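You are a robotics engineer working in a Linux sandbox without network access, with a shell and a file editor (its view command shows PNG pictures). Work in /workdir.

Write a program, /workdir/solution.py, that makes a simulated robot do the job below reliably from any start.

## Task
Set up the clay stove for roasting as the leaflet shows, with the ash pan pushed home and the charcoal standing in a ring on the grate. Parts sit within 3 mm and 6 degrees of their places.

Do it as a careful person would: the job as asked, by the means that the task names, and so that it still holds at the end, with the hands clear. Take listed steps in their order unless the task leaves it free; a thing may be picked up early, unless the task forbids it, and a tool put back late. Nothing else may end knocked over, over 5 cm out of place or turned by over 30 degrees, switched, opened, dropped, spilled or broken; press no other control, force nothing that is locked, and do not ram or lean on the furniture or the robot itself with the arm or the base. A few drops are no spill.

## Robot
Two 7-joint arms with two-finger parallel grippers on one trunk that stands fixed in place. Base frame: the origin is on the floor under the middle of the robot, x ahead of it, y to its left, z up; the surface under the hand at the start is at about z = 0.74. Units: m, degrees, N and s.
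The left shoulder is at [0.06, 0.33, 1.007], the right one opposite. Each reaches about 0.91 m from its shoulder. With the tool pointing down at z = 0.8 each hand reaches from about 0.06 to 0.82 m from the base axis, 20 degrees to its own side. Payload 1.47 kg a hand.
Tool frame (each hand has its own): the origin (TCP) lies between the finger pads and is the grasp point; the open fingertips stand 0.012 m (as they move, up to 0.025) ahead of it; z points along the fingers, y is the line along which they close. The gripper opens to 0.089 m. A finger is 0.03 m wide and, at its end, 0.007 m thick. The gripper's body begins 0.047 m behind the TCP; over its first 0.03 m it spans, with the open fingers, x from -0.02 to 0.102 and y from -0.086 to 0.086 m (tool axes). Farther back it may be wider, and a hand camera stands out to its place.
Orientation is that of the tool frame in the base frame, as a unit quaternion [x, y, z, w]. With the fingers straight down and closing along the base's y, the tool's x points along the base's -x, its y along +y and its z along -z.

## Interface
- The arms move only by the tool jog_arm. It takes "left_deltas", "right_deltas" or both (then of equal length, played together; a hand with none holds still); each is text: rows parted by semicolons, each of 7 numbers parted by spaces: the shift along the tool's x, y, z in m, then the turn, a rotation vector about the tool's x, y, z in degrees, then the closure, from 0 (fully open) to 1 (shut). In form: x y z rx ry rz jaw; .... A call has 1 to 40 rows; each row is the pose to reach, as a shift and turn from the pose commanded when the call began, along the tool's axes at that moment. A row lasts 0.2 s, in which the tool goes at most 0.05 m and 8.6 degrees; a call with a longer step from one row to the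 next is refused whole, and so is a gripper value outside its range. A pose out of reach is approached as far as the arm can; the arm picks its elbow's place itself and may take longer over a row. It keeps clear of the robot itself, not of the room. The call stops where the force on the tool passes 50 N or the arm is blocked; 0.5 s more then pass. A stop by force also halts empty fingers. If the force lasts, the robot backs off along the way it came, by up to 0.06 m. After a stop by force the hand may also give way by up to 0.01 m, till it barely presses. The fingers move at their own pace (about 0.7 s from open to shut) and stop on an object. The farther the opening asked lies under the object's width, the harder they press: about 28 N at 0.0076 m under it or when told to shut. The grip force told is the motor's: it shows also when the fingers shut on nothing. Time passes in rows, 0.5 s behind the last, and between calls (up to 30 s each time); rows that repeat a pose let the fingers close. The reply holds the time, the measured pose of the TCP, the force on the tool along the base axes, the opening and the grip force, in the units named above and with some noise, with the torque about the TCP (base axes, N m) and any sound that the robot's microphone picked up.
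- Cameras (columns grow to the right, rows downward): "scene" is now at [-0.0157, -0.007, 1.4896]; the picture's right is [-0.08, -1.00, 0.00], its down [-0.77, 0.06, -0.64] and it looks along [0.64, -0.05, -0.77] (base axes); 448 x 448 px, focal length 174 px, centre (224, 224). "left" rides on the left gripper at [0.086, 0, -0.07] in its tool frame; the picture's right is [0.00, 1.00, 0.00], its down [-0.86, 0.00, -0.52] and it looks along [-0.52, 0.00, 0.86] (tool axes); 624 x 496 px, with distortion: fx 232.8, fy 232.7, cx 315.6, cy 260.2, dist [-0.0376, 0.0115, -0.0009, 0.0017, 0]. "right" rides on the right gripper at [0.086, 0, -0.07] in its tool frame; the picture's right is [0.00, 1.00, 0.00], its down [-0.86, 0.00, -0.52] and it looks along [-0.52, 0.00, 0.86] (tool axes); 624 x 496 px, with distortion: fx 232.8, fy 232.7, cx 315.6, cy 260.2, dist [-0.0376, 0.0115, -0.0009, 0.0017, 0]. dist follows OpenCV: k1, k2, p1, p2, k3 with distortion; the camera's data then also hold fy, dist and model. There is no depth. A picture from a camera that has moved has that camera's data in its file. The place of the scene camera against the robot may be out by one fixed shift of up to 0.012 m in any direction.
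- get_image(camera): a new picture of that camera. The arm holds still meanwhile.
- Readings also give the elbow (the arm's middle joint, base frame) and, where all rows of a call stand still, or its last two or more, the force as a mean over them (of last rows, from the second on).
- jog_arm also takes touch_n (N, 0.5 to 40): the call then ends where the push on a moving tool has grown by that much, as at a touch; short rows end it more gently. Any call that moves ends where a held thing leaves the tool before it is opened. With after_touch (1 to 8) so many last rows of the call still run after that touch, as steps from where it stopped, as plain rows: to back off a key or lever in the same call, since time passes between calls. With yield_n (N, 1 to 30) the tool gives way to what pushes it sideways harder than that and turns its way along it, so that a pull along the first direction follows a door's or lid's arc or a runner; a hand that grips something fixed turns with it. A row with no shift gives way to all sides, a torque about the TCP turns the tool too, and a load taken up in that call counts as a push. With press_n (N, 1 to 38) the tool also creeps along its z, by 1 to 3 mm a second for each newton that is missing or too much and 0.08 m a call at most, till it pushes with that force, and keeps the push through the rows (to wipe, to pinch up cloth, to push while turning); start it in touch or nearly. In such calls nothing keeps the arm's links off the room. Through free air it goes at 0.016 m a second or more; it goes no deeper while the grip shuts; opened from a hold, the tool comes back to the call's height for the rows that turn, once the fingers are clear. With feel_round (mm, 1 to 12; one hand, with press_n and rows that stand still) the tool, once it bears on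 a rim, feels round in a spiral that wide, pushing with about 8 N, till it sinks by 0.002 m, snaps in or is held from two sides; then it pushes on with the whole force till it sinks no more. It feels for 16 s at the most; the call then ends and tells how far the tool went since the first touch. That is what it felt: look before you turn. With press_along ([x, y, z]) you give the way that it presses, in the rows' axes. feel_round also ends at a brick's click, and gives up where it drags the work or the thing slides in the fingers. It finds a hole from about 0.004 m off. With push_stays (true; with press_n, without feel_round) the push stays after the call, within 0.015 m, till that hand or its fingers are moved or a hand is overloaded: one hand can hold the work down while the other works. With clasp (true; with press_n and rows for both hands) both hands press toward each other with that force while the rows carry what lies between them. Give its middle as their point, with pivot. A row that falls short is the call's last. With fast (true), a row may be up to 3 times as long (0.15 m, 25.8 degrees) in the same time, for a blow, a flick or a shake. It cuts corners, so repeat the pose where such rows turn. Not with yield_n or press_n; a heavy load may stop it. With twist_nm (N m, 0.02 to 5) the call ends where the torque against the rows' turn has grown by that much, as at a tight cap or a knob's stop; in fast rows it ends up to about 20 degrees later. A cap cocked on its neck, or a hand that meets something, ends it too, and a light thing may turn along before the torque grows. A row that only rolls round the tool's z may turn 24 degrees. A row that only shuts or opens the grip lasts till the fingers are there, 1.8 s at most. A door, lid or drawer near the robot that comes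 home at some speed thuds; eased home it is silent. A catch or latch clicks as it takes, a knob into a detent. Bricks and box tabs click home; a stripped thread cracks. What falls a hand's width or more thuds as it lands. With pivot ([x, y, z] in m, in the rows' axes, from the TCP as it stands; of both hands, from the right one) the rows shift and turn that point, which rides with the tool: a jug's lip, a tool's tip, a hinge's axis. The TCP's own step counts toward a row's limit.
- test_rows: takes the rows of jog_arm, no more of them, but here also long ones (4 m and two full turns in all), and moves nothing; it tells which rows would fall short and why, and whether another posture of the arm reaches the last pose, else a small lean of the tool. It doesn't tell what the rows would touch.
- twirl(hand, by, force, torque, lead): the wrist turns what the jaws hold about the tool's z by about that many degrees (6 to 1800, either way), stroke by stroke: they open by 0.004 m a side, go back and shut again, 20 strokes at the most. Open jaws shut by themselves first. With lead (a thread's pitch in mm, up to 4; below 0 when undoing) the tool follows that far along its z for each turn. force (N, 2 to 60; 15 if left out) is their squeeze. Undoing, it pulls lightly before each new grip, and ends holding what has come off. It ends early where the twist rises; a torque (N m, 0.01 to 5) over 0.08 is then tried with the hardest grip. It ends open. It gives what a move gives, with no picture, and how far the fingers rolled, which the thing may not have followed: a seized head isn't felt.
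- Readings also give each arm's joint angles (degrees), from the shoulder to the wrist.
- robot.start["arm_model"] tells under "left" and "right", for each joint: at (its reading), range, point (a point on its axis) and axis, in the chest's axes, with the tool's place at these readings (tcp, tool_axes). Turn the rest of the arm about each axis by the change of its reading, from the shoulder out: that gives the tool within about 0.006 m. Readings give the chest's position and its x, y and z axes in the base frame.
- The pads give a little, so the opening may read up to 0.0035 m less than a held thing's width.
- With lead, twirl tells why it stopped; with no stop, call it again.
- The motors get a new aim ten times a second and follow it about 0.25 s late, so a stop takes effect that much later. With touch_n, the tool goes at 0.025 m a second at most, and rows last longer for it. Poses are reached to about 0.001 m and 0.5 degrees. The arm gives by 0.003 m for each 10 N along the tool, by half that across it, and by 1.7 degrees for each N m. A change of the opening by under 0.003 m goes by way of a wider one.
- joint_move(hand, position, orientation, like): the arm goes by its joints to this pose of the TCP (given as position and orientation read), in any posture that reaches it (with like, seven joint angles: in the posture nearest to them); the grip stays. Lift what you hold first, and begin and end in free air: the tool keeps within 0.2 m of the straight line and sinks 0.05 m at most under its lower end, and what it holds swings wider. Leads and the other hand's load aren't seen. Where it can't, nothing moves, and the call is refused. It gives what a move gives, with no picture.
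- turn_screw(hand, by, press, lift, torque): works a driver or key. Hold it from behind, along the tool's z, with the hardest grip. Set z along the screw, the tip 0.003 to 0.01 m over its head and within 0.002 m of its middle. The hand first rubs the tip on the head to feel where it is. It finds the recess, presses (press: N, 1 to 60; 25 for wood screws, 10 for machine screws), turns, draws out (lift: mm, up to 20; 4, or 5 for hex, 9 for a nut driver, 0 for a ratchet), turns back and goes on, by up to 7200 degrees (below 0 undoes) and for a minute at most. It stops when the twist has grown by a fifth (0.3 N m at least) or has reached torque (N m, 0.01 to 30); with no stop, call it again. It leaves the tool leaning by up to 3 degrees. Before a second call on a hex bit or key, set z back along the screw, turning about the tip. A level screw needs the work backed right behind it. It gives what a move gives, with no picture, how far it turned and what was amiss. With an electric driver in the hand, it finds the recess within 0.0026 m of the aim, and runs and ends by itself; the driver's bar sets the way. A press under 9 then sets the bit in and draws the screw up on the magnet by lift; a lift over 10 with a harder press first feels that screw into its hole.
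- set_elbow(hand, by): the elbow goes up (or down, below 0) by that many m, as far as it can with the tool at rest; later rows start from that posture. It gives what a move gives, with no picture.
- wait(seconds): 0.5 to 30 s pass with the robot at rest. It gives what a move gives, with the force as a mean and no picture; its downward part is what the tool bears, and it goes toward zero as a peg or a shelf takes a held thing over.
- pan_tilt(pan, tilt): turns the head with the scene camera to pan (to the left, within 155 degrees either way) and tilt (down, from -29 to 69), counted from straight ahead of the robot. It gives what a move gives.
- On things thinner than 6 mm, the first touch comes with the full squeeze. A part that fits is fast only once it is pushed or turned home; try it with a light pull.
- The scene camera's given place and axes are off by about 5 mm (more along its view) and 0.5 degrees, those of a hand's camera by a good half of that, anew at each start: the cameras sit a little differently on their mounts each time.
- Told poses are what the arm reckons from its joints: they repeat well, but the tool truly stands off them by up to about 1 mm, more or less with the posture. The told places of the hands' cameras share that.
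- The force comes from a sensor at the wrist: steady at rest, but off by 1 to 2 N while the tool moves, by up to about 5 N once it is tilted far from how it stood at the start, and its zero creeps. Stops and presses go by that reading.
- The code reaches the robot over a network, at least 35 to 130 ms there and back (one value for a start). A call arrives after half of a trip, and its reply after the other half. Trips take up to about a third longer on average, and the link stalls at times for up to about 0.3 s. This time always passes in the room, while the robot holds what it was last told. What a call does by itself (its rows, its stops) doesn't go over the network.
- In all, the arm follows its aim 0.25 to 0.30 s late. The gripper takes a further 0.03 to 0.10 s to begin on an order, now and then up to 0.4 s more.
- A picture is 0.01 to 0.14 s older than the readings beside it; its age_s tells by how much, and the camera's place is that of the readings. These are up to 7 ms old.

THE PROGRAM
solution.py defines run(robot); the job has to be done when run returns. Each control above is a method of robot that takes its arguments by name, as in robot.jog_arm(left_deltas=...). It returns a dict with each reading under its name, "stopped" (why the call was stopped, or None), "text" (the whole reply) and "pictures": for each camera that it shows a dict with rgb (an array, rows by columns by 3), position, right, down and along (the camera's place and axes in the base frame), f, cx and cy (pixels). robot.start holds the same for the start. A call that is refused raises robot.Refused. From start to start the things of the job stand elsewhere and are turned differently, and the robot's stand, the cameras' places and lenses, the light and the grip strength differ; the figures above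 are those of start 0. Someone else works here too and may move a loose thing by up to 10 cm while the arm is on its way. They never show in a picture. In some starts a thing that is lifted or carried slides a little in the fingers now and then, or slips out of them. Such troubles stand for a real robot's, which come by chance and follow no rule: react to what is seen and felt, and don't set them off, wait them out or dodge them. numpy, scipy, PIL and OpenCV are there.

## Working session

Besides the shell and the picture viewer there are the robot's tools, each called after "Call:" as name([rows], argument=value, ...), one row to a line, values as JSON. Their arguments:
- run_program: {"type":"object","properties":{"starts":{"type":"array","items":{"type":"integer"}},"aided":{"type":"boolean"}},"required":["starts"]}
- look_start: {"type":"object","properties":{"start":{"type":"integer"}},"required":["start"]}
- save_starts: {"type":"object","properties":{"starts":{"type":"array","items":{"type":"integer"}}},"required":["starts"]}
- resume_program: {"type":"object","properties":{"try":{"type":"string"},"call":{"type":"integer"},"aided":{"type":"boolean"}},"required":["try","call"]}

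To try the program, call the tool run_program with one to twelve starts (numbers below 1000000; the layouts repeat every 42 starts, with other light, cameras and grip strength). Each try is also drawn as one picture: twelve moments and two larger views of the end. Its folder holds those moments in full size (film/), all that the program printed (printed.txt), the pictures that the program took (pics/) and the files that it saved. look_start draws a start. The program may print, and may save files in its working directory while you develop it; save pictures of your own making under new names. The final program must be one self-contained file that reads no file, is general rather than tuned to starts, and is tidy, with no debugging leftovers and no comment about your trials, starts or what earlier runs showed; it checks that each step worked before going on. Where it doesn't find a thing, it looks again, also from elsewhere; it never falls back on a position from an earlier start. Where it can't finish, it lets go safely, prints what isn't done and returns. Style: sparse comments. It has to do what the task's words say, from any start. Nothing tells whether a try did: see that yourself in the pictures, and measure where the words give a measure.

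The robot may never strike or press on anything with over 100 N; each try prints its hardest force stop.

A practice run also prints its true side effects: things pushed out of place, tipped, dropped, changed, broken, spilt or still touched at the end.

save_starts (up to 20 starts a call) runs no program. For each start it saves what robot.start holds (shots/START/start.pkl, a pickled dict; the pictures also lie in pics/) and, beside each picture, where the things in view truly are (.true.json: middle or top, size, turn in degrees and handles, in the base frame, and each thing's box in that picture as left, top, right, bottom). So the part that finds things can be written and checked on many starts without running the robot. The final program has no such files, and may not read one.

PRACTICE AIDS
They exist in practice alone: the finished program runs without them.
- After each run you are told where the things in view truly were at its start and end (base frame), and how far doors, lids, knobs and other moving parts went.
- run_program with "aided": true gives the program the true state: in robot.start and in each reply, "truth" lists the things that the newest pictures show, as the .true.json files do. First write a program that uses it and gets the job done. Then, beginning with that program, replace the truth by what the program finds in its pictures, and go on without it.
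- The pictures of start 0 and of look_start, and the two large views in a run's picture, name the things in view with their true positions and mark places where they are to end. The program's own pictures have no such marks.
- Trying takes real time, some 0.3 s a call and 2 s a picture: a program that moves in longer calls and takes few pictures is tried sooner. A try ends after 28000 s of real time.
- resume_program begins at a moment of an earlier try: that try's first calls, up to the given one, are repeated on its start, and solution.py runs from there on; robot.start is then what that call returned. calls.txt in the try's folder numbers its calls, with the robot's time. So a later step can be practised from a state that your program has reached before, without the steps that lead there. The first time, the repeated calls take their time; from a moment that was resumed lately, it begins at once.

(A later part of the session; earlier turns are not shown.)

Call:
run_program(starts=[1032,1033,1034,1035,1036,1037,1038,1039,1040,1041,1042,1043])

```text
start 1032: the program ran to its end; ended at 582 s after 289 calls; force stops 0; side effects: none; picture: runs/038_start1032/film.png
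truly, at the start (base frame, m): clay stove middle [0.409, -0.039, 0.821], turned -22.0 degrees; ash pan middle [0.884, 0.065, 0.753], turned 77.0 degrees; clay grate middle [0.764, 0.255, 0.762], turned 82.0 degrees; charcoal briquette middle [0.58, 0.217, 0.772], turned 133.0 degrees; charcoal briquette middle [0.698, -0.06, 0.767], turned 95.0 degrees; charcoal briquette middle [0.472, 0.285, 0.767], turned 60.0 degrees; charcoal briquette middle [0.644, 0.122, 0.767], turned -96.0 degrees; charcoal briquette middle [0.678, 0.481, 0.767], turned 43.0 degrees; charcoal briquette middle [0.744, 0.364, 0.772], turned -46.0 degrees; pot rest middle [0.631, -0.085, 0.752], turned 141.0 degrees; pot rest middle [0.804, -0.164, 0.752], turned -46.0 degrees; pot rest middle [0.543, -0.214, 0.752], turned 54.0 degrees; round grill middle [0.69, -0.388, 0.759], turned -93.0 degrees
truly, at the end (base frame, m): clay stove middle [0.408, -0.032, 0.821], turned -6.0 degrees; ash pan middle [0.402, -0.082, 0.767], turned -6.0 degrees; clay grate middle [0.408, -0.034, 0.832], turned -6.0 degrees; charcoal briquette middle [0.424, -0.07, 0.854], turned 173.0 degrees; charcoal briquette middle [0.367, -0.028, 0.854], turned -126.0 degrees; charcoal briquette middle [0.45, -0.038, 0.854], turned 53.0 degrees; charcoal briquette middle [0.432, 0.001, 0.854], turned -127.0 degrees; charcoal briquette middle [0.383, -0.065, 0.854], turned 53.0 degrees; charcoal briquette middle [0.39, 0.005, 0.854], turned 53.0 degrees; pot rest middle [0.327, -0.068, 0.902], turned -88.0 degrees; pot rest middle [0.417, 0.056, 0.902], turned 81.0 degrees; pot rest middle [0.478, -0.085, 0.902], turned -134.0 degrees; round grill middle [0.409, -0.033, 0.928], turned -7.0 degrees
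The stove is set up.

start 1033: the program ran to its end; ended at 678 s after 352 calls; force stops 0; side effects: none; picture: runs/038_start1033/film.png
truly, at the start (base frame, m): clay stove middle [0.56, 0.042, 0.821], turned -95.0 degrees; ash pan middle [0.419, 0.367, 0.753], turned -178.0 degrees; clay grate middle [0.716, 0.437, 0.762], turned 133.0 degrees; charcoal briquette middle [0.331, 0.413, 0.767], turned 38.0 degrees; charcoal briquette middle [0.471, 0.573, 0.767], turned 5.0 degrees; charcoal briquette middle [0.562, 0.432, 0.772], turned -75.0 degrees; charcoal briquette middle [0.624, 0.624, 0.767], turned 85.0 degrees; charcoal briquette middle [0.436, 0.194, 0.767], turned 99.0 degrees; pot rest middle [0.476, -0.413, 0.752], turned -132.0 degrees; pot rest middle [0.765, -0.147, 0.757], turned 138.0 degrees; pot rest middle [0.341, -0.197, 0.752], turned -155.0 degrees; round grill middle [0.626, -0.203, 0.759], turned -88.0 degrees
truly, at the end (base frame, m): clay stove middle [0.522, 0.056, 0.821], turned -166.0 degrees; ash pan middle [0.511, 0.104, 0.767], turned -167.0 degrees; clay grate middle [0.523, 0.055, 0.832], turned -167.0 degrees; charcoal briquette middle [0.482, 0.046, 0.854], turned 133.0 degrees; charcoal briquette middle [0.534, 0.095, 0.854], turned 73.0 degrees; charcoal briquette middle [0.511, 0.015, 0.854], turned -167.0 degrees; charcoal briquette middle [0.494, 0.085, 0.854], turned 14.0 degrees; charcoal briquette middle [0.549, 0.026, 0.854], turned 13.0 degrees; charcoal briquette middle [0.563, 0.065, 0.854], turned -107.0 degrees; pot rest middle [0.438, 0.081, 0.902], turned -40.0 degrees; pot rest middle [0.586, 0.117, 0.902], turned -164.0 degrees; pot rest middle [0.543, -0.029, 0.902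], turned -164.0 degrees; round grill middle [0.524, 0.056, 0.928], turned -166.0 degrees; red napkin middle [0.482, -0.708, 0.757], its own corners [[0.414, -0.629, 0.741], [0.411, -0.782, 0.741], [0.549, -0.757, 0.741], [0.531, -0.619, 0.743]], 28% lying open
Looking again, as a thing slipped out of the left hand.
Looking again, as a thing slipped out of the left hand.
Looking again, as a thing slipped out of the right hand.
The stove is set up.

start 1034: the program ran to its end; ended at 795 s after 390 calls; force stops 0; side effects: none; picture: runs/038_start1034/film.png
truly, at the start (base frame, m): clay stove middle [0.446, -0.093, 0.821], turned -86.0 degrees; ash pan middle [0.845, 0.034, 0.753], turned 95.0 degrees; clay grate middle [0.679, 0.279, 0.762], turned 24.0 degrees; charcoal briquette middle [0.609, -0.016, 0.767], turned -144.0 degrees; charcoal briquette middle [0.662, 0.126, 0.772], turned 47.0 degrees; charcoal briquette middle [0.404, 0.209, 0.767], turned 44.0 degrees; charcoal briquette middle [0.578, 0.41, 0.767], turned 100.0 degrees; charcoal briquette middle [0.524, 0.12, 0.772], turned -128.0 degrees; charcoal briquette middle [0.795, -0.128, 0.767], turned -57.0 degrees; pot rest middle [0.614, -0.187, 0.752], turned 48.0 degrees; pot rest middle [0.678, -0.219, 0.752], turned 102.0 degrees; pot rest middle [0.637, -0.283, 0.752], turned 15.0 degrees; round grill middle [0.547, -0.493, 0.759], turned -135.0 degrees; charcoal tray middle [0.622, 0.225, 0.747], turned -90.0 degrees
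truly, at the end (base frame, m): clay stove middle [0.45, -0.084, 0.821], turned -12.0 degrees; ash pan middle [0.439, -0.132, 0.767], turned -12.0 degrees; charcoal briquette middle [0.478, -0.053, 0.854], turned -12.0 degrees; charcoal briquette middle [0.49, -0.093, 0.854], turned 47.0 degrees; charcoal briquette middle [0.463, -0.123, 0.854], turned 48.0 degrees; charcoal briquette middle [0.438, -0.044, 0.854], turned -133.0 degrees; charcoal briquette middle [0.412, -0.075, 0.854], turned -132.0 degrees; charcoal briquette middle [0.421, -0.114, 0.854], turned 167.0 degrees; pot rest middle [0.469, 0.002, 0.902], turned 133.0 degrees; pot rest middle [0.366, -0.11, 0.902], turned 6.0 degrees; round grill middle [0.45, -0.084, 0.928], turned -13.0 degrees
Looking again, as the briquette is not where it was.
Looking again, as the stove is not where it was.
Looking again, as the stove is not where it was.
The stove is set up.

start 1035: the program ran to its end; ended at 676 s after 344 calls; force stops 0; side effects: none; picture: runs/038_start1035/film.png
truly, at the start (base frame, m): clay stove middle [0.615, 0.038, 0.821], turned -92.0 degrees; ash pan middle [0.696, 0.222, 0.758], turned -90.0 degrees; clay grate middle [0.715, 0.35, 0.762], turned -90.0 degrees; charcoal briquette middle [0.366, 0.357, 0.767], turned 175.0 degrees; charcoal briquette middle [0.51, 0.245, 0.772], turned -45.0 degrees; charcoal briquette middle [0.808, -0.011, 0.767], turned 38.0 degrees; charcoal briquette middle [0.654, 0.538, 0.767], turned -127.0 degrees; charcoal briquette middle [0.403, 0.206, 0.767], turned 63.0 degrees; charcoal briquette middle [0.44, 0.538, 0.767], turned 157.0 degrees; pot rest middle [0.336, -0.234, 0.752], turned -63.0 degrees; pot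 rest middle [0.629, -0.157, 0.752], turned 167.0 degrees; pot rest middle [0.434, -0.046, 0.752], turned 96.0 degrees; round grill middle [0.555, -0.361, 0.759], turned 96.0 degrees; grill tray middle [0.614, -0.353, 0.747], turned -87.0 degrees; charcoal tray middle [0.627, 0.305, 0.747], turned -90.0 degrees
truly, at the end (base frame, m): clay stove middle [0.557, 0.0, 0.821], turned -23.0 degrees; ash pan middle [0.536, -0.045, 0.767], turned -23.0 degrees; clay grate middle [0.557, 0.0, 0.832], turned -24.0 degrees; charcoal briquette middle [0.589, 0.024, 0.854], turned -144.0 degrees; charcoal briquette middle [0.552, 0.041, 0.854], turned 96.0 degrees; charcoal briquette middle [0.595, -0.016, 0.854], turned 37.0 degrees; charcoal briquette middle [0.562, -0.041, 0.854], turned -24.0 degrees; charcoal briquette middle [0.524, -0.024, 0.854], turned 157.0 degrees; charcoal briquette middle [0.519, 0.016, 0.854], turned 96.0 degrees; pot rest middle [0.592, 0.081, 0.902], turned -127.0 degrees; pot rest middle [0.609, -0.07, 0.902], turned 175.0 degrees; pot rest middle [0.47, -0.01, 0.902], turned -118.0 degrees; round grill middle [0.557, 0.0, 0.928], turned 157.0 degrees
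The stove is set up.

start 1036: the program ran to its end; ended at 557 s after 288 calls; force stops 0; side effects: none; picture: runs/038_start1036/film.png
truly, at the start (base frame, m): clay stove middle [0.634, 0.075, 0.821], turned -92.0 degrees; ash pan middle [0.723, 0.322, 0.758], turned -92.0 degrees; clay grate middle [0.747, 0.449, 0.762], turned -92.0 degrees; charcoal briquette middle [0.399, 0.311, 0.767], turned -151.0 degrees; charcoal briquette middle [0.418, 0.225, 0.767], turned 101.0 degrees; charcoal briquette middle [0.597, 0.212, 0.767], turned -98.0 degrees; charcoal briquette middle [0.639, 0.422, 0.772], turned 154.0 degrees; charcoal briquette middle [0.552, 0.333, 0.772], turned -54.0 degrees; charcoal briquette middle [0.441, 0.167, 0.767], turned 122.0 degrees; pot rest middle [0.621, -0.107, 0.752], turned -85.0 degrees; pot rest middle [0.335, -0.235, 0.752], turned 149.0 degrees; pot rest middle [0.439, -0.105, 0.752], turned 143.0 degrees; round grill middle [0.667, -0.275, 0.759], turned -90.0 degrees
truly, at the end (base frame, m): clay stove middle [0.594, 0.067, 0.821], turned -80.0 degrees; ash pan middle [0.545, 0.059, 0.767], turned -80.0 degrees; clay grate middle [0.594, 0.067, 0.832], turned -19.0 degrees; charcoal briquette middle [0.587, 0.107, 0.854], turned -79.0 degrees; charcoal briquette middle [0.626, 0.093, 0.854], turned -140.0 degrees; charcoal briquette middle [0.556, 0.081, 0.854], turned 160.0 degrees; charcoal briquette middle [0.633, 0.054, 0.854], turned 101.0 degrees; charcoal briquette middle [0.563, 0.039, 0.854], turned -20.0 degrees; charcoal briquette middle [0.602, 0.027, 0.854], turned 101.0 degrees; pot rest middle [0.564, -0.015, 0.902], turned 41.0 degrees; pot rest middle [0.681, 0.082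, 0.902], turned -111.0 degrees; pot rest middle [0.538, 0.133, 0.902], turned -37.0 degrees; round grill middle [0.594, 0.067, 0.928], turned -80.0 degrees
The stove is set up.

start 1037: the program ran to its end; ended at 534 s after 264 calls; force stops 0; side effects: none; picture: runs/038_start1037/film.png
truly, at the start (base frame, m): clay stove middle [0.625, 0.094, 0.821], turned 171.0 degrees; ash pan middle [0.695, 0.284, 0.758], turned -91.0 degrees; clay grate middle [0.716, 0.412, 0.762], turned -91.0 degrees; charcoal briquette middle [0.541, 0.393, 0.772], turned 87.0 degrees; charcoal briquette middle [0.431, 0.08, 0.767], turned 60.0 degrees; charcoal briquette middle [0.844, 0.151, 0.767], turned 176.0 degrees; charcoal briquette middle [0.497, 0.596, 0.767], turned -35.0 degrees; charcoal briquette middle [0.362, 0.244, 0.767], turned 1.0 degrees; charcoal briquette middle [0.435, -0.021, 0.767], turned -130.0 degrees; pot rest middle [0.412, -0.135, 0.752], turned -134.0 degrees; pot rest middle [0.719, -0.118, 0.752], turned -101.0 degrees; pot rest middle [0.342, -0.327, 0.752], turned -64.0 degrees; round grill middle [0.603, -0.283, 0.759], turned 173.0 degrees
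truly, at the end (base frame, m): clay stove middle [0.591, 0.081, 0.821], turned 173.0 degrees; ash pan middle [0.598, 0.13, 0.767], turned 173.0 degrees; clay grate middle [0.591, 0.081, 0.832], turned 53.0 degrees; charcoal briquette middle [0.616, 0.114, 0.854], turned 112.0 degrees; charcoal briquette middle [0.575, 0.118, 0.854], turned 113.0 degrees; charcoal briquette middle [0.632, 0.076, 0.854], turned 173.0 degrees; charcoal briquette middle [0.55, 0.086, 0.854], turned 113.0 degrees; charcoal briquette middle [0.607, 0.043, 0.854], turned 113.0 degrees; charcoal briquette middle [0.567, 0.048, 0.854], turned -7.0 degrees; pot rest middle [0.521, 0.134, 0.902], turned 57.0 degrees; pot rest middle [0.58, -0.006, 0.902], turned 158.0 degrees; round grill middle [0.592, 0.081, 0.928], turned 173.0 degrees
The stove is set up.

start 1038: the program ran to its end; ended at 708 s after 324 calls; force stops 0; side effects: none; picture: runs/038_start1038/film.png
truly, at the start (base frame, m): clay stove middle [0.627, 0.0, 0.821], turned -90.0 degrees; ash pan middle [0.625, 0.252, 0.758], turned 91.0 degrees; clay grate middle [0.695, 0.373, 0.762], turned 180.0 degrees; charcoal briquette middle [0.495, 0.543, 0.767], turned 86.0 degrees; charcoal briquette middle [0.516, 0.155, 0.767], turned -26.0 degrees; charcoal briquette middle [0.551, 0.403, 0.772], turned -158.0 degrees; charcoal briquette middle [0.494, 0.327, 0.772], turned -62.0 degrees; charcoal briquette middle [0.664, 0.149, 0.767], turned -82.0 degrees; pot rest middle [0.705, -0.154, 0.752], turned 71.0 degrees; pot rest middle [0.537, -0.145, 0.752], turned 116.0 degrees; pot rest middle [0.406, -0.187, 0.752], turned 118.0 degrees; round grill middle [0.639, -0.371, 0.759], turned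 -99.0 degrees; charcoal tray middle [0.622, 0.325, 0.747], turned -90.0 degrees
truly, at the end (base frame, m): clay stove middle [0.543, 0.003, 0.821], turned -20.0 degrees; ash pan middle [0.526, -0.044, 0.767], turned -20.0 degrees; clay grate middle [0.544, 0.002, 0.832], turned -140.0 degrees; charcoal briquette middle [0.505, 0.016, 0.854], turned -140.0 degrees; charcoal briquette middle [0.551, -0.038, 0.854], turned -20.0 degrees; charcoal briquette middle [0.513, -0.024, 0.854], turned -20.0 degrees; charcoal briquette middle [0.575, 0.028, 0.854], turned -140.0 degrees; charcoal briquette middle [0.537, 0.043, 0.854], turned -20.0 degrees; charcoal briquette middle [0.582, -0.012, 0.854], turned -80.0 degrees; pot rest middle [0.457, -0.012, 0.902], turned 115.0 degrees; pot rest middle [0.6, -0.066, 0.902], turned -64.0 degrees; pot rest middle [0.574, 0.085, 0.902], turned -83.0 degrees; round grill middle [0.544, 0.002, 0.928], turned -20.0 degrees
Looking again, as the pot rest is not where it was.
The stove is set up.

start 1039: the program ran to its end; ended at 571 s after 277 calls; force stops 0; side effects: none; picture: runs/038_start1039/film.png
truly, at the start (base frame, m): clay stove middle [0.654, -0.075, 0.821], turned 2.0 degrees; ash pan middle [0.699, 0.123, 0.758], turned -88.0 degrees; clay grate middle [0.713, 0.252, 0.762], turned -88.0 degrees; charcoal briquette middle [0.495, 0.249, 0.772], turned 69.0 degrees; charcoal briquette middle [0.67, 0.427, 0.767], turned 52.0 degrees; charcoal briquette middle [0.573, 0.282, 0.772], turned -69.0 degrees; charcoal briquette middle [0.481, -0.051, 0.767], turned 69.0 degrees; charcoal briquette middle [0.307, 0.222, 0.767], turned 96.0 degrees; charcoal briquette middle [0.478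, 0.17, 0.772], turned 171.0 degrees; pot rest middle [0.494, -0.257, 0.752], turned 63.0 degrees; pot rest middle [0.56, -0.602, 0.752], turned -132.0 degrees; pot rest middle [0.366, -0.442, 0.752], turned -100.0 degrees; round grill middle [0.654, -0.419, 0.759], turned 66.0 degrees; grill tray middle [0.622, -0.425, 0.747], turned -90.0 degrees; charcoal tray middle [0.627, 0.203, 0.747], turned -88.0 degrees
truly, at the end (base frame, m): clay stove middle [0.62, -0.101, 0.821], turned -6.0 degrees; ash pan middle [0.614, -0.15, 0.767], turned -6.0 degrees; charcoal briquette middle [0.602, -0.063, 0.854], turned 114.0 degrees; charcoal briquette middle [0.66, -0.105, 0.854], turned -5.0 degrees; charcoal briquette middle [0.595, -0.134, 0.854], turned -6.0 degrees; charcoal briquette middle [0.637, -0.137, 0.854], turned 114.0 degrees; charcoal briquette middle [0.644, -0.067, 0.854], turned -66.0 degrees; pot rest middle [0.691, -0.152, 0.902], turned -17.0 degrees; round grill middle [0.62, -0.101, 0.928], turned 174.0 degrees
The stove is set up.

start 1040: the program ran to its end; ended at 627 s after 312 calls; force stops 0; side effects: none; picture: runs/038_start1040/film.png
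truly, at the start (base frame, m): clay stove middle [0.634, -0.057, 0.821], turned -90.0 degrees; ash pan middle [0.691, 0.242, 0.758], turned -90.0 degrees; clay grate middle [0.71, 0.37, 0.762], turned -90.0 degrees; charcoal briquette middle [0.66, 0.178, 0.767], turned -91.0 degrees; charcoal briquette middle [0.541, 0.162, 0.767], turned 139.0 degrees; charcoal briquette middle [0.43, -0.097, 0.767], turned -79.0 degrees; charcoal briquette middle [0.545, 0.252, 0.772], turned -147.0 degrees; charcoal briquette middle [0.476, 0.238, 0.772], turned -9.0 degrees; charcoal briquette middle [0.845, 0.019, 0.767], turned -148.0 degrees; pot rest middle [0.367, 0.089, 0.752], turned -99.0 degrees; pot rest middle [0.52, -0.223, 0.757], turned 42.0 degrees; pot rest middle [0.462, -0.227, 0.757], turned 158.0 degrees; round grill middle [0.661, -0.311, 0.759], turned -89.0 degrees
truly, at the end (base frame, m): clay stove middle [0.55, -0.001, 0.821], turned 12.0 degrees; ash pan middle [0.559, -0.049, 0.767], turned 12.0 degrees; clay grate middle [0.55, -0.001, 0.832], turned -108.0 degrees; charcoal briquette middle [0.508, -0.01, 0.854], turned -48.0 degrees; charcoal briquette middle [0.537, -0.041, 0.854], turned 132.0 degrees; charcoal briquette middle [0.563, 0.039, 0.854], turned -48.0 degrees; charcoal briquette middle [0.577, -0.032, 0.854], turned -48.0 degrees; charcoal briquette middle [0.521, 0.028, 0.854], turned 132.0 degrees; charcoal briquette middle [0.591, 0.009, 0.854], turned -168.0 degrees; pot rest middle [0.532, 0.086, 0.902], turned -45.0 degrees; pot rest middle [0.633, -0.027, 0.902], turned 34.0 degrees; pot rest middle [0.485, -0.059, 0.902], turned -129.0 degrees; round grill middle [0.551, 0.0, 0.928], turned 12.0 degrees
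The stove is set up.

start 1041: the program ran to its end; ended at 640 s after 308 calls; force stops 0; side effects: none; picture: runs/038_start1041/film.png
truly, at the start (base frame, m): clay stove middle [0.559, 0.107, 0.821], turned -2.0 degrees; ash pan middle [0.691, 0.292, 0.758], turned -90.0 degrees; clay grate middle [0.71, 0.42, 0.762], turned -90.0 degrees; charcoal briquette middle [0.491, 0.364, 0.772], turned -117.0 degrees; charcoal briquette middle [0.478, 0.299, 0.772], turned 130.0 degrees; charcoal briquette middle [0.765, 0.104, 0.767], turned 128.0 degrees; charcoal briquette middle [0.743, 0.554, 0.767], turned 120.0 degrees; charcoal briquette middle [0.348, 0.069, 0.767], turned -110.0 degrees; charcoal briquette middle [0.773, 0.194, 0.767], turned -176.0 degrees; pot rest middle [0.467, -0.051, 0.752], turned -163.0 degrees; pot rest middle [0.346, -0.029, 0.752], turned 161.0 degrees; pot rest middle [0.341, -0.156, 0.752], turned 178.0 degrees; round grill middle [0.617, -0.222, 0.759], turned -169.0 degrees; charcoal tray middle [0.622, 0.375, 0.747], turned -90.0 degrees
truly, at the end (base frame, m): clay stove middle [0.559, 0.107, 0.821], turned -2.0 degrees; ash pan middle [0.556, 0.058, 0.767], turned -2.0 degrees; clay grate middle [0.558, 0.108, 0.832], turned -122.0 degrees; charcoal briquette middle [0.578, 0.071, 0.854], turned -122.0 degrees; charcoal briquette middle [0.517, 0.108, 0.854], turned 58.0 degrees; charcoal briquette middle [0.6, 0.106, 0.854], turned 118.0 degrees; charcoal briquette middle [0.537, 0.072, 0.854], turned 178.0 degrees; charcoal briquette middle [0.539, 0.143, 0.854], turned 118.0 degrees; charcoal briquette middle [0.58, 0.141, 0.854], turned -122.0 degrees; pot rest middle [0.482,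 0.066, 0.902], turned -125.0 degrees; pot rest middle [0.633, 0.062, 0.902], turned 100.0 degrees; pot rest middle [0.561, 0.195, 0.902], turned 114.0 degrees; round grill middle [0.559, 0.108, 0.928], turned 179.0 degrees
Looking again, as a thing slipped out of the left hand.
The stove is set up.

start 1042: the program ran to its end; ended at 664 s after 312 calls; force stops 0; side effects: none; picture: runs/038_start1042/film.png
truly, at the start (base frame, m): clay stove middle [0.732, -0.056, 0.821], turned -170.0 degrees; ash pan middle [0.728, 0.192, 0.758], turned -79.0 degrees; clay grate middle [0.723, 0.321, 0.762], turned -79.0 degrees; charcoal briquette middle [0.579, 0.212, 0.772], turned 155.0 degrees; charcoal briquette middle [0.378, 0.119, 0.767], turned -44.0 degrees; charcoal briquette middle [0.431, -0.182, 0.767], turned -139.0 degrees; charcoal briquette middle [0.567, 0.298, 0.772], turned -131.0 degrees; charcoal briquette middle [0.548, 0.056, 0.767], turned 46.0 degrees; charcoal briquette middle [0.386, -0.086, 0.767], turned -159.0 degrees; pot rest middle [0.635, -0.231, 0.752], turned 29.0 degrees; pot rest middle [0.475, -0.122, 0.752], turned 16.0 degrees; pot rest middle [0.562, -0.283, 0.752], turned 74.0 degrees; round grill middle [0.576, -0.437, 0.759], turned 14.0 degrees
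truly, at the end (base frame, m): clay stove middle [0.56, -0.005, 0.821], turned -162.0 degrees; ash pan middle [0.545, 0.042, 0.767], turned -162.0 degrees; clay grate middle [0.561, -0.005, 0.832], turned 78.0 degrees; charcoal briquette middle [0.599, 0.007, 0.854], turned -102.0 degrees; charcoal briquette middle [0.552, -0.045, 0.854], turned -42.0 degrees; charcoal briquette middle [0.531, 0.022, 0.854], turned 78.0 degrees; charcoal briquette middle [0.522, -0.019, 0.854], turned -102.0 degrees; charcoal briquette middle [0.57, 0.035, 0.854], turned 77.0 degrees; charcoal briquette middle [0.591, -0.032, 0.854], turned -103.0 degrees; pot rest middle [0.475, 0.014, 0.902], turned -160.0 degrees; pot rest middle [0.62, 0.06, 0.902], turned 119.0 degrees; pot rest middle [0.587, -0.089, 0.902], turned 171.0 degrees; round grill middle [0.561, -0.005, 0.928], turned 17.0 degrees
Looking again, as the briquette is not where it was.
The stove is set up.

start 1043: the program ran to its end; ended at 641 s after 314 calls; force stops 0; side effects: none; picture: runs/038_start1043/film.png
truly, at the start (base frame, m): clay stove middle [0.493, 0.062, 0.821], turned 2.0 degrees; ash pan middle [0.773, 0.046, 0.753], turned -106.0 degrees; clay grate middle [0.719, 0.405, 0.762], turned -85.0 degrees; charcoal briquette middle [0.537, 0.436, 0.772], turned -11.0 degrees; charcoal briquette middle [0.615, 0.393, 0.772], turned 74.0 degrees; charcoal briquette middle [0.416, 0.453, 0.767], turned 101.0 degrees; charcoal briquette middle [0.415, 0.347, 0.767], turned -70.0 degrees; charcoal briquette middle [0.781, 0.306, 0.772], turned 124.0 degrees; charcoal briquette middle [0.373, 0.278, 0.767], turned 68.0 degrees; pot rest middle [0.56, -0.169, 0.752],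 turned -112.0 degrees; pot rest middle [0.649, -0.106, 0.752], turned -78.0 degrees; pot rest middle [0.504, -0.099, 0.752], turned 116.0 degrees; round grill middle [0.651, -0.354, 0.759], turned -95.0 degrees; charcoal tray middle [0.636, 0.353, 0.747], turned -85.0 degrees
truly, at the end (base frame, m): clay stove middle [0.492, 0.061, 0.821], turned 3.0 degrees; ash pan middle [0.494, 0.012, 0.767], turned 3.0 degrees; clay grate middle [0.492, 0.062, 0.832], turned 3.0 degrees; charcoal briquette middle [0.514, 0.027, 0.854], turned -57.0 degrees; charcoal briquette middle [0.471, 0.095, 0.854], turned 63.0 degrees; charcoal briquette middle [0.474, 0.025, 0.854], turned 123.0 degrees; charcoal briquette middle [0.453, 0.06, 0.854], turned 63.0 degrees; charcoal briquette middle [0.512, 0.098, 0.854], turned -177.0 degrees; charcoal briquette middle [0.534, 0.062, 0.854], turned -177.0 degrees; pot rest middle [0.488, 0.149, 0.902], turned -69.0 degrees; pot rest middle [0.418, 0.014, 0.902], turned -52.0 degrees; pot rest middle [0.57, 0.022, 0.902], turned 123.0 degrees; round grill middle [0.492, 0.062, 0.928], turned 3.0 degrees
Looking again, as the pot rest is not where it was.
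The stove is set up.
```

```bash
cd /workdir; md5sum solution.py /tmp/final_v2.py; cat tools/check.py; ls; ls -d runs/* 2>/dev/null | tail -20
```

```text
bf9e59548c312a0caa1ee815abc72d21  solution.py
bf9e59548c312a0caa1ee815abc72d21  /tmp/final_v2.py
import sys,numpy as np
H=dict(P=767,G=832,B=854,R=902,L=928)
for line in open(sys.argv[1]):
    if not line.strip(): continue
    k,rest=line.split(':'); it=[t.split() for t in rest.split(';')]
    sx,sy,sa=map(float,it[0][1:4]); rot=np.exp(1j*np.radians(sa)); worst={}; n={}; yaw=0
    seats=dict(P=[-49j],G=[0],L=[0],B=list(41*np.exp(1j*np.radians(np.arange(0,360,60)))),R=list(87.5*np.exp(1j*np.radians([90,210,330]))))
    for t in it[1:]:
        c=t[0]; p=(complex(float(t[1]),float(t[2]))-complex(sx,sy))/rot
        j=int(np.argmin([abs(p-s) for s in seats[c]])); e=abs(p-seats[c].pop(j)); worst[c]=max(worst.get(c,0),e); n[c]=n.get(c,0)+1
        if c!='R':
            per=dict(P=360,G=60,B=60,L=180)[c]; yaw=max(yaw,abs((float(t[3])-sa+per/2)%per-per/2))
    print(k,' '.join(f'{c}{n[c]} {worst[c]:.1f}' for c in worst),'yaw',yaw,'| unlisted',{c:len(s) for c,s in seats.items() if s})
dev
pics
runs
shots
solution.py
src
start0
tools
v
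runs/035_start1031
runs/036_start1026
runs/037_start59
runs/037_start60
runs/037_start62
runs/037_start63
runs/037_start72
runs/037_start83
runs/038_start1032
runs/038_start1033
runs/038_start1034
runs/038_start1035
runs/038_start1036
runs/038_start1037
runs/038_start1038
runs/038_start1039
runs/038_start1040
runs/038_start1041
runs/038_start1042
runs/038_start1043
```

```bash
cd /workdir; cat tools/lastpics.py; cat tools/sheet.py
```

```text
import sys,glob,cv2,numpy as np,json
tiles=[]
for d in sorted(glob.glob(f'/workdir/runs/{sys.argv[1]}_start*')):
    fs=sorted(f for f in glob.glob(d+'/pics/*.png') if 'scene' not in f)
    f=fs[-1]; im=cv2.imread(f); c=json.load(open(f[:-4]+'.json'))
    rgb=im.astype(float); red=cv2.GaussianBlur(((rgb[...,2]-rgb[...,0])/(rgb.sum(-1)+40)>0.2).astype(np.float32),(0,0),40); red[:,:150]=red[:,-150:]=0; red[:110]=red[-110:]=0
    t=cv2.resize(im[260-125:260+125,315-125:315+125],(320,320),interpolation=cv2.INTER_CUBIC)
    cv2.putText(t,d.split('start')[1],(4,16),0,.55,(0,255,255),2); tiles.append(t)
while len(tiles)%4: tiles.append(np.zeros_like(tiles[0]))
cv2.imwrite(f'/workdir/v/last_{sys.argv[1]}.png',np.vstack([np.hstack(tiles[i:i+4]) for i in range(0,len(tiles),4)]))
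import sys,glob,cv2,numpy as np
d=sys.argv[1]; fs=sorted(f for f in glob.glob(f'/workdir/runs/{d}/pics/*.png') if 'scene' not in f)
lo,hi,step=map(int,sys.argv[2:5]); fs=fs[lo:hi:step]; tiles=[]
for f in fs:
    t=cv2.resize(cv2.imread(f)[60:440,90:540],(213,180),interpolation=cv2.INTER_AREA); cv2.putText(t,f.split('/')[-1][:5],(2,14),0,.5,(0,255,255),1); tiles.append(t)
while len(tiles)%6: tiles.append(np.zeros_like(tiles[0]))
cv2.imwrite('/workdir/v/sheet.png',np.vstack([np.hstack(tiles[i:i+6]) for i in range(0,len(tiles),6)])); print(len(fs))
```

```bash
cd /workdir; cat > /tmp/e038.txt <<'E'
1032: S 408 -32 -6; P 402 -82 -6; G 408 -34 -6; B 424 -70 173; B 367 -28 -126; B 450 -38 53; B 432 1 -127; B 383 -65 53; B 390 5 53; R 327 -68; R 417 56; R 478 -85; L 409 -33 -7
1033: S 522 56 -166; P 511 104 -167; G 523 55 -167; B 482 46 133; B 534 95 73; B 511 15 -167; B 494 85 14; B 549 26 13; B 563 65 -107; R 438 81; R 586 117; R 543 -29; L 524 56 -166
1034: S 450 -84 -12; P 439 -132 -12; B 478 -53 -12; B 490 -93 47; B 463 -123 48; B 438 -44 -133; B 412 -75 -132; B 421 -114 167; R 469 2; R 366 -110; L 450 -84 -13
1035: S 557 0 -23; P 536 -45 -23; G 557 0 -24; B 589 24 -144; B 552 41 96; B 595 -16 37; B 562 -41 -24; B 524 -24 157; B 519 16 96; R 592 81; R 609 -70; R 470 -10; L 557 0 157
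1036: S 594 67 -80; P 545 59 -80; G 594 67 -19; B 587 107 -79; B 626 93 -140; B 556 81 160; B 633 54 101; B 563 39 -20; B 602 27 101; R 564 -15; R 681 82; R 538 133; L 594 67 -80
1037: S 591 81 173; P 598 130 173; G 591 81 53; B 616 114 112; B 575 118 113; B 632 76 173; B 550 86 113; B 607 43 113; B 567 48 -7; R 521 134; R 580 -6; L 592 81 173
1038: S 543 3 -20; P 526 -44 -20; G 544 2 -140; B 505 16 -140; B 551 -38 -20; B 513 -24 -20; B 575 28 -140; B 537 43 -20; B 582 -12 -80; R 457 -12; R 600 -66; R 574 85; L 544 2 -20
1039: S 620 -101 -6; P 614 -150 -6; B 602 -63 114; B 660 -105 -5; B 595 -134 -6; B 637 -137 114; B 644 -67 -66; R 691 -152; L 620 -101 174
1040: S 550 -1 12; P 559 -49 12; G 550 -1 -108; B 508 -10 -48; B 537 -41 132; B 563 39 -48; B 577 -32 -48; B 521 28 132; B 591 9 -168; R 532 86; R 633 -27; R 485 -59; L 551 0 12
1041: S 559 107 -2; P 556 58 -2; G 558 108 -122; B 578 71 -122; B 517 108 58; B 600 106 118; B 537 72 178; B 539 143 118; B 580 141 -122; R 482 66; R 633 62; R 561 195; L 559 108 179
1042: S 560 -5 -162; P 545 42 -162; G 561 -5 78; B 599 7 -102; B 552 -45 -42; B 531 22 78; B 522 -19 -102; B 570 35 77; B 591 -32 -103; R 475 14; R 620 60; R 587 -89; L 561 -5 17
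1043: S 492 61 3; P 494 12 3; G 492 62 3; B 514 27 -57; B 471 95 63; B 474 25 123; B 453 60 63; B 512 98 -177; B 534 62 -177; R 488 149; R 418 14; R 570 22; L 492 62 3
E
python tools/check.py /tmp/e038.txt; python tools/lastpics.py 038; cat runs/038_start1034/printed.txt; ls runs/038_start1034; ls runs/038_start1034/pics | wc -l
```

```text
1032 P1 1.5 G1 2.0 B6 2.1 R3 1.8 L1 1.4 yaw 1.0 | unlisted {}
1033 P1 1.0 G1 1.4 B6 1.6 R3 1.1 L1 2.0 yaw 1.0 | unlisted {}
1034 P1 0.8 B6 2.2 R2 1.3 L1 0.0 yaw 1.0 | unlisted {'G': 1, 'R': 1}
1035 P1 1.9 G1 0.0 B6 1.0 R3 0.9 L1 0.0 yaw 1.0 | unlisted {}
1036 P1 0.9 G1 0.0 B6 1.7 R3 1.1 L1 0.0 yaw 1.0 | unlisted {}
1037 P1 1.1 G1 0.0 B6 0.7 R2 0.4 L1 1.0 yaw 1.0 | unlisted {'R': 1}
1038 P1 1.0 G1 1.4 B6 1.5 R3 2.1 L1 1.4 yaw 0 | unlisted {}
1039 P1 0.9 B5 1.5 R1 0.5 L1 0.0 yaw 1.0 | unlisted {'G': 1, 'B': 1, 'R': 2}
1040 P1 1.2 G1 0.0 B6 2.1 R3 1.4 L1 1.4 yaw 0 | unlisted {}
1041 P1 1.3 G1 1.4 B6 1.1 R3 1.4 L1 1.0 yaw 1.0 | unlisted {}
1042 P1 0.4 G1 1.0 B6 1.7 R3 1.5 L1 1.0 yaw 1.0 | unlisted {}
1043 P1 0.6 G1 1.0 B6 2.3 R3 0.9 L1 1.0 yaw 0 | unlisted {}
Looking again, as the briquette is not where it was.
Looking again, as the stove is not where it was.
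Looking again, as the stove is not where it was.
The stove is set up.
calls.txt
film
film.png
pics
printed.txt
solution.py
168
```

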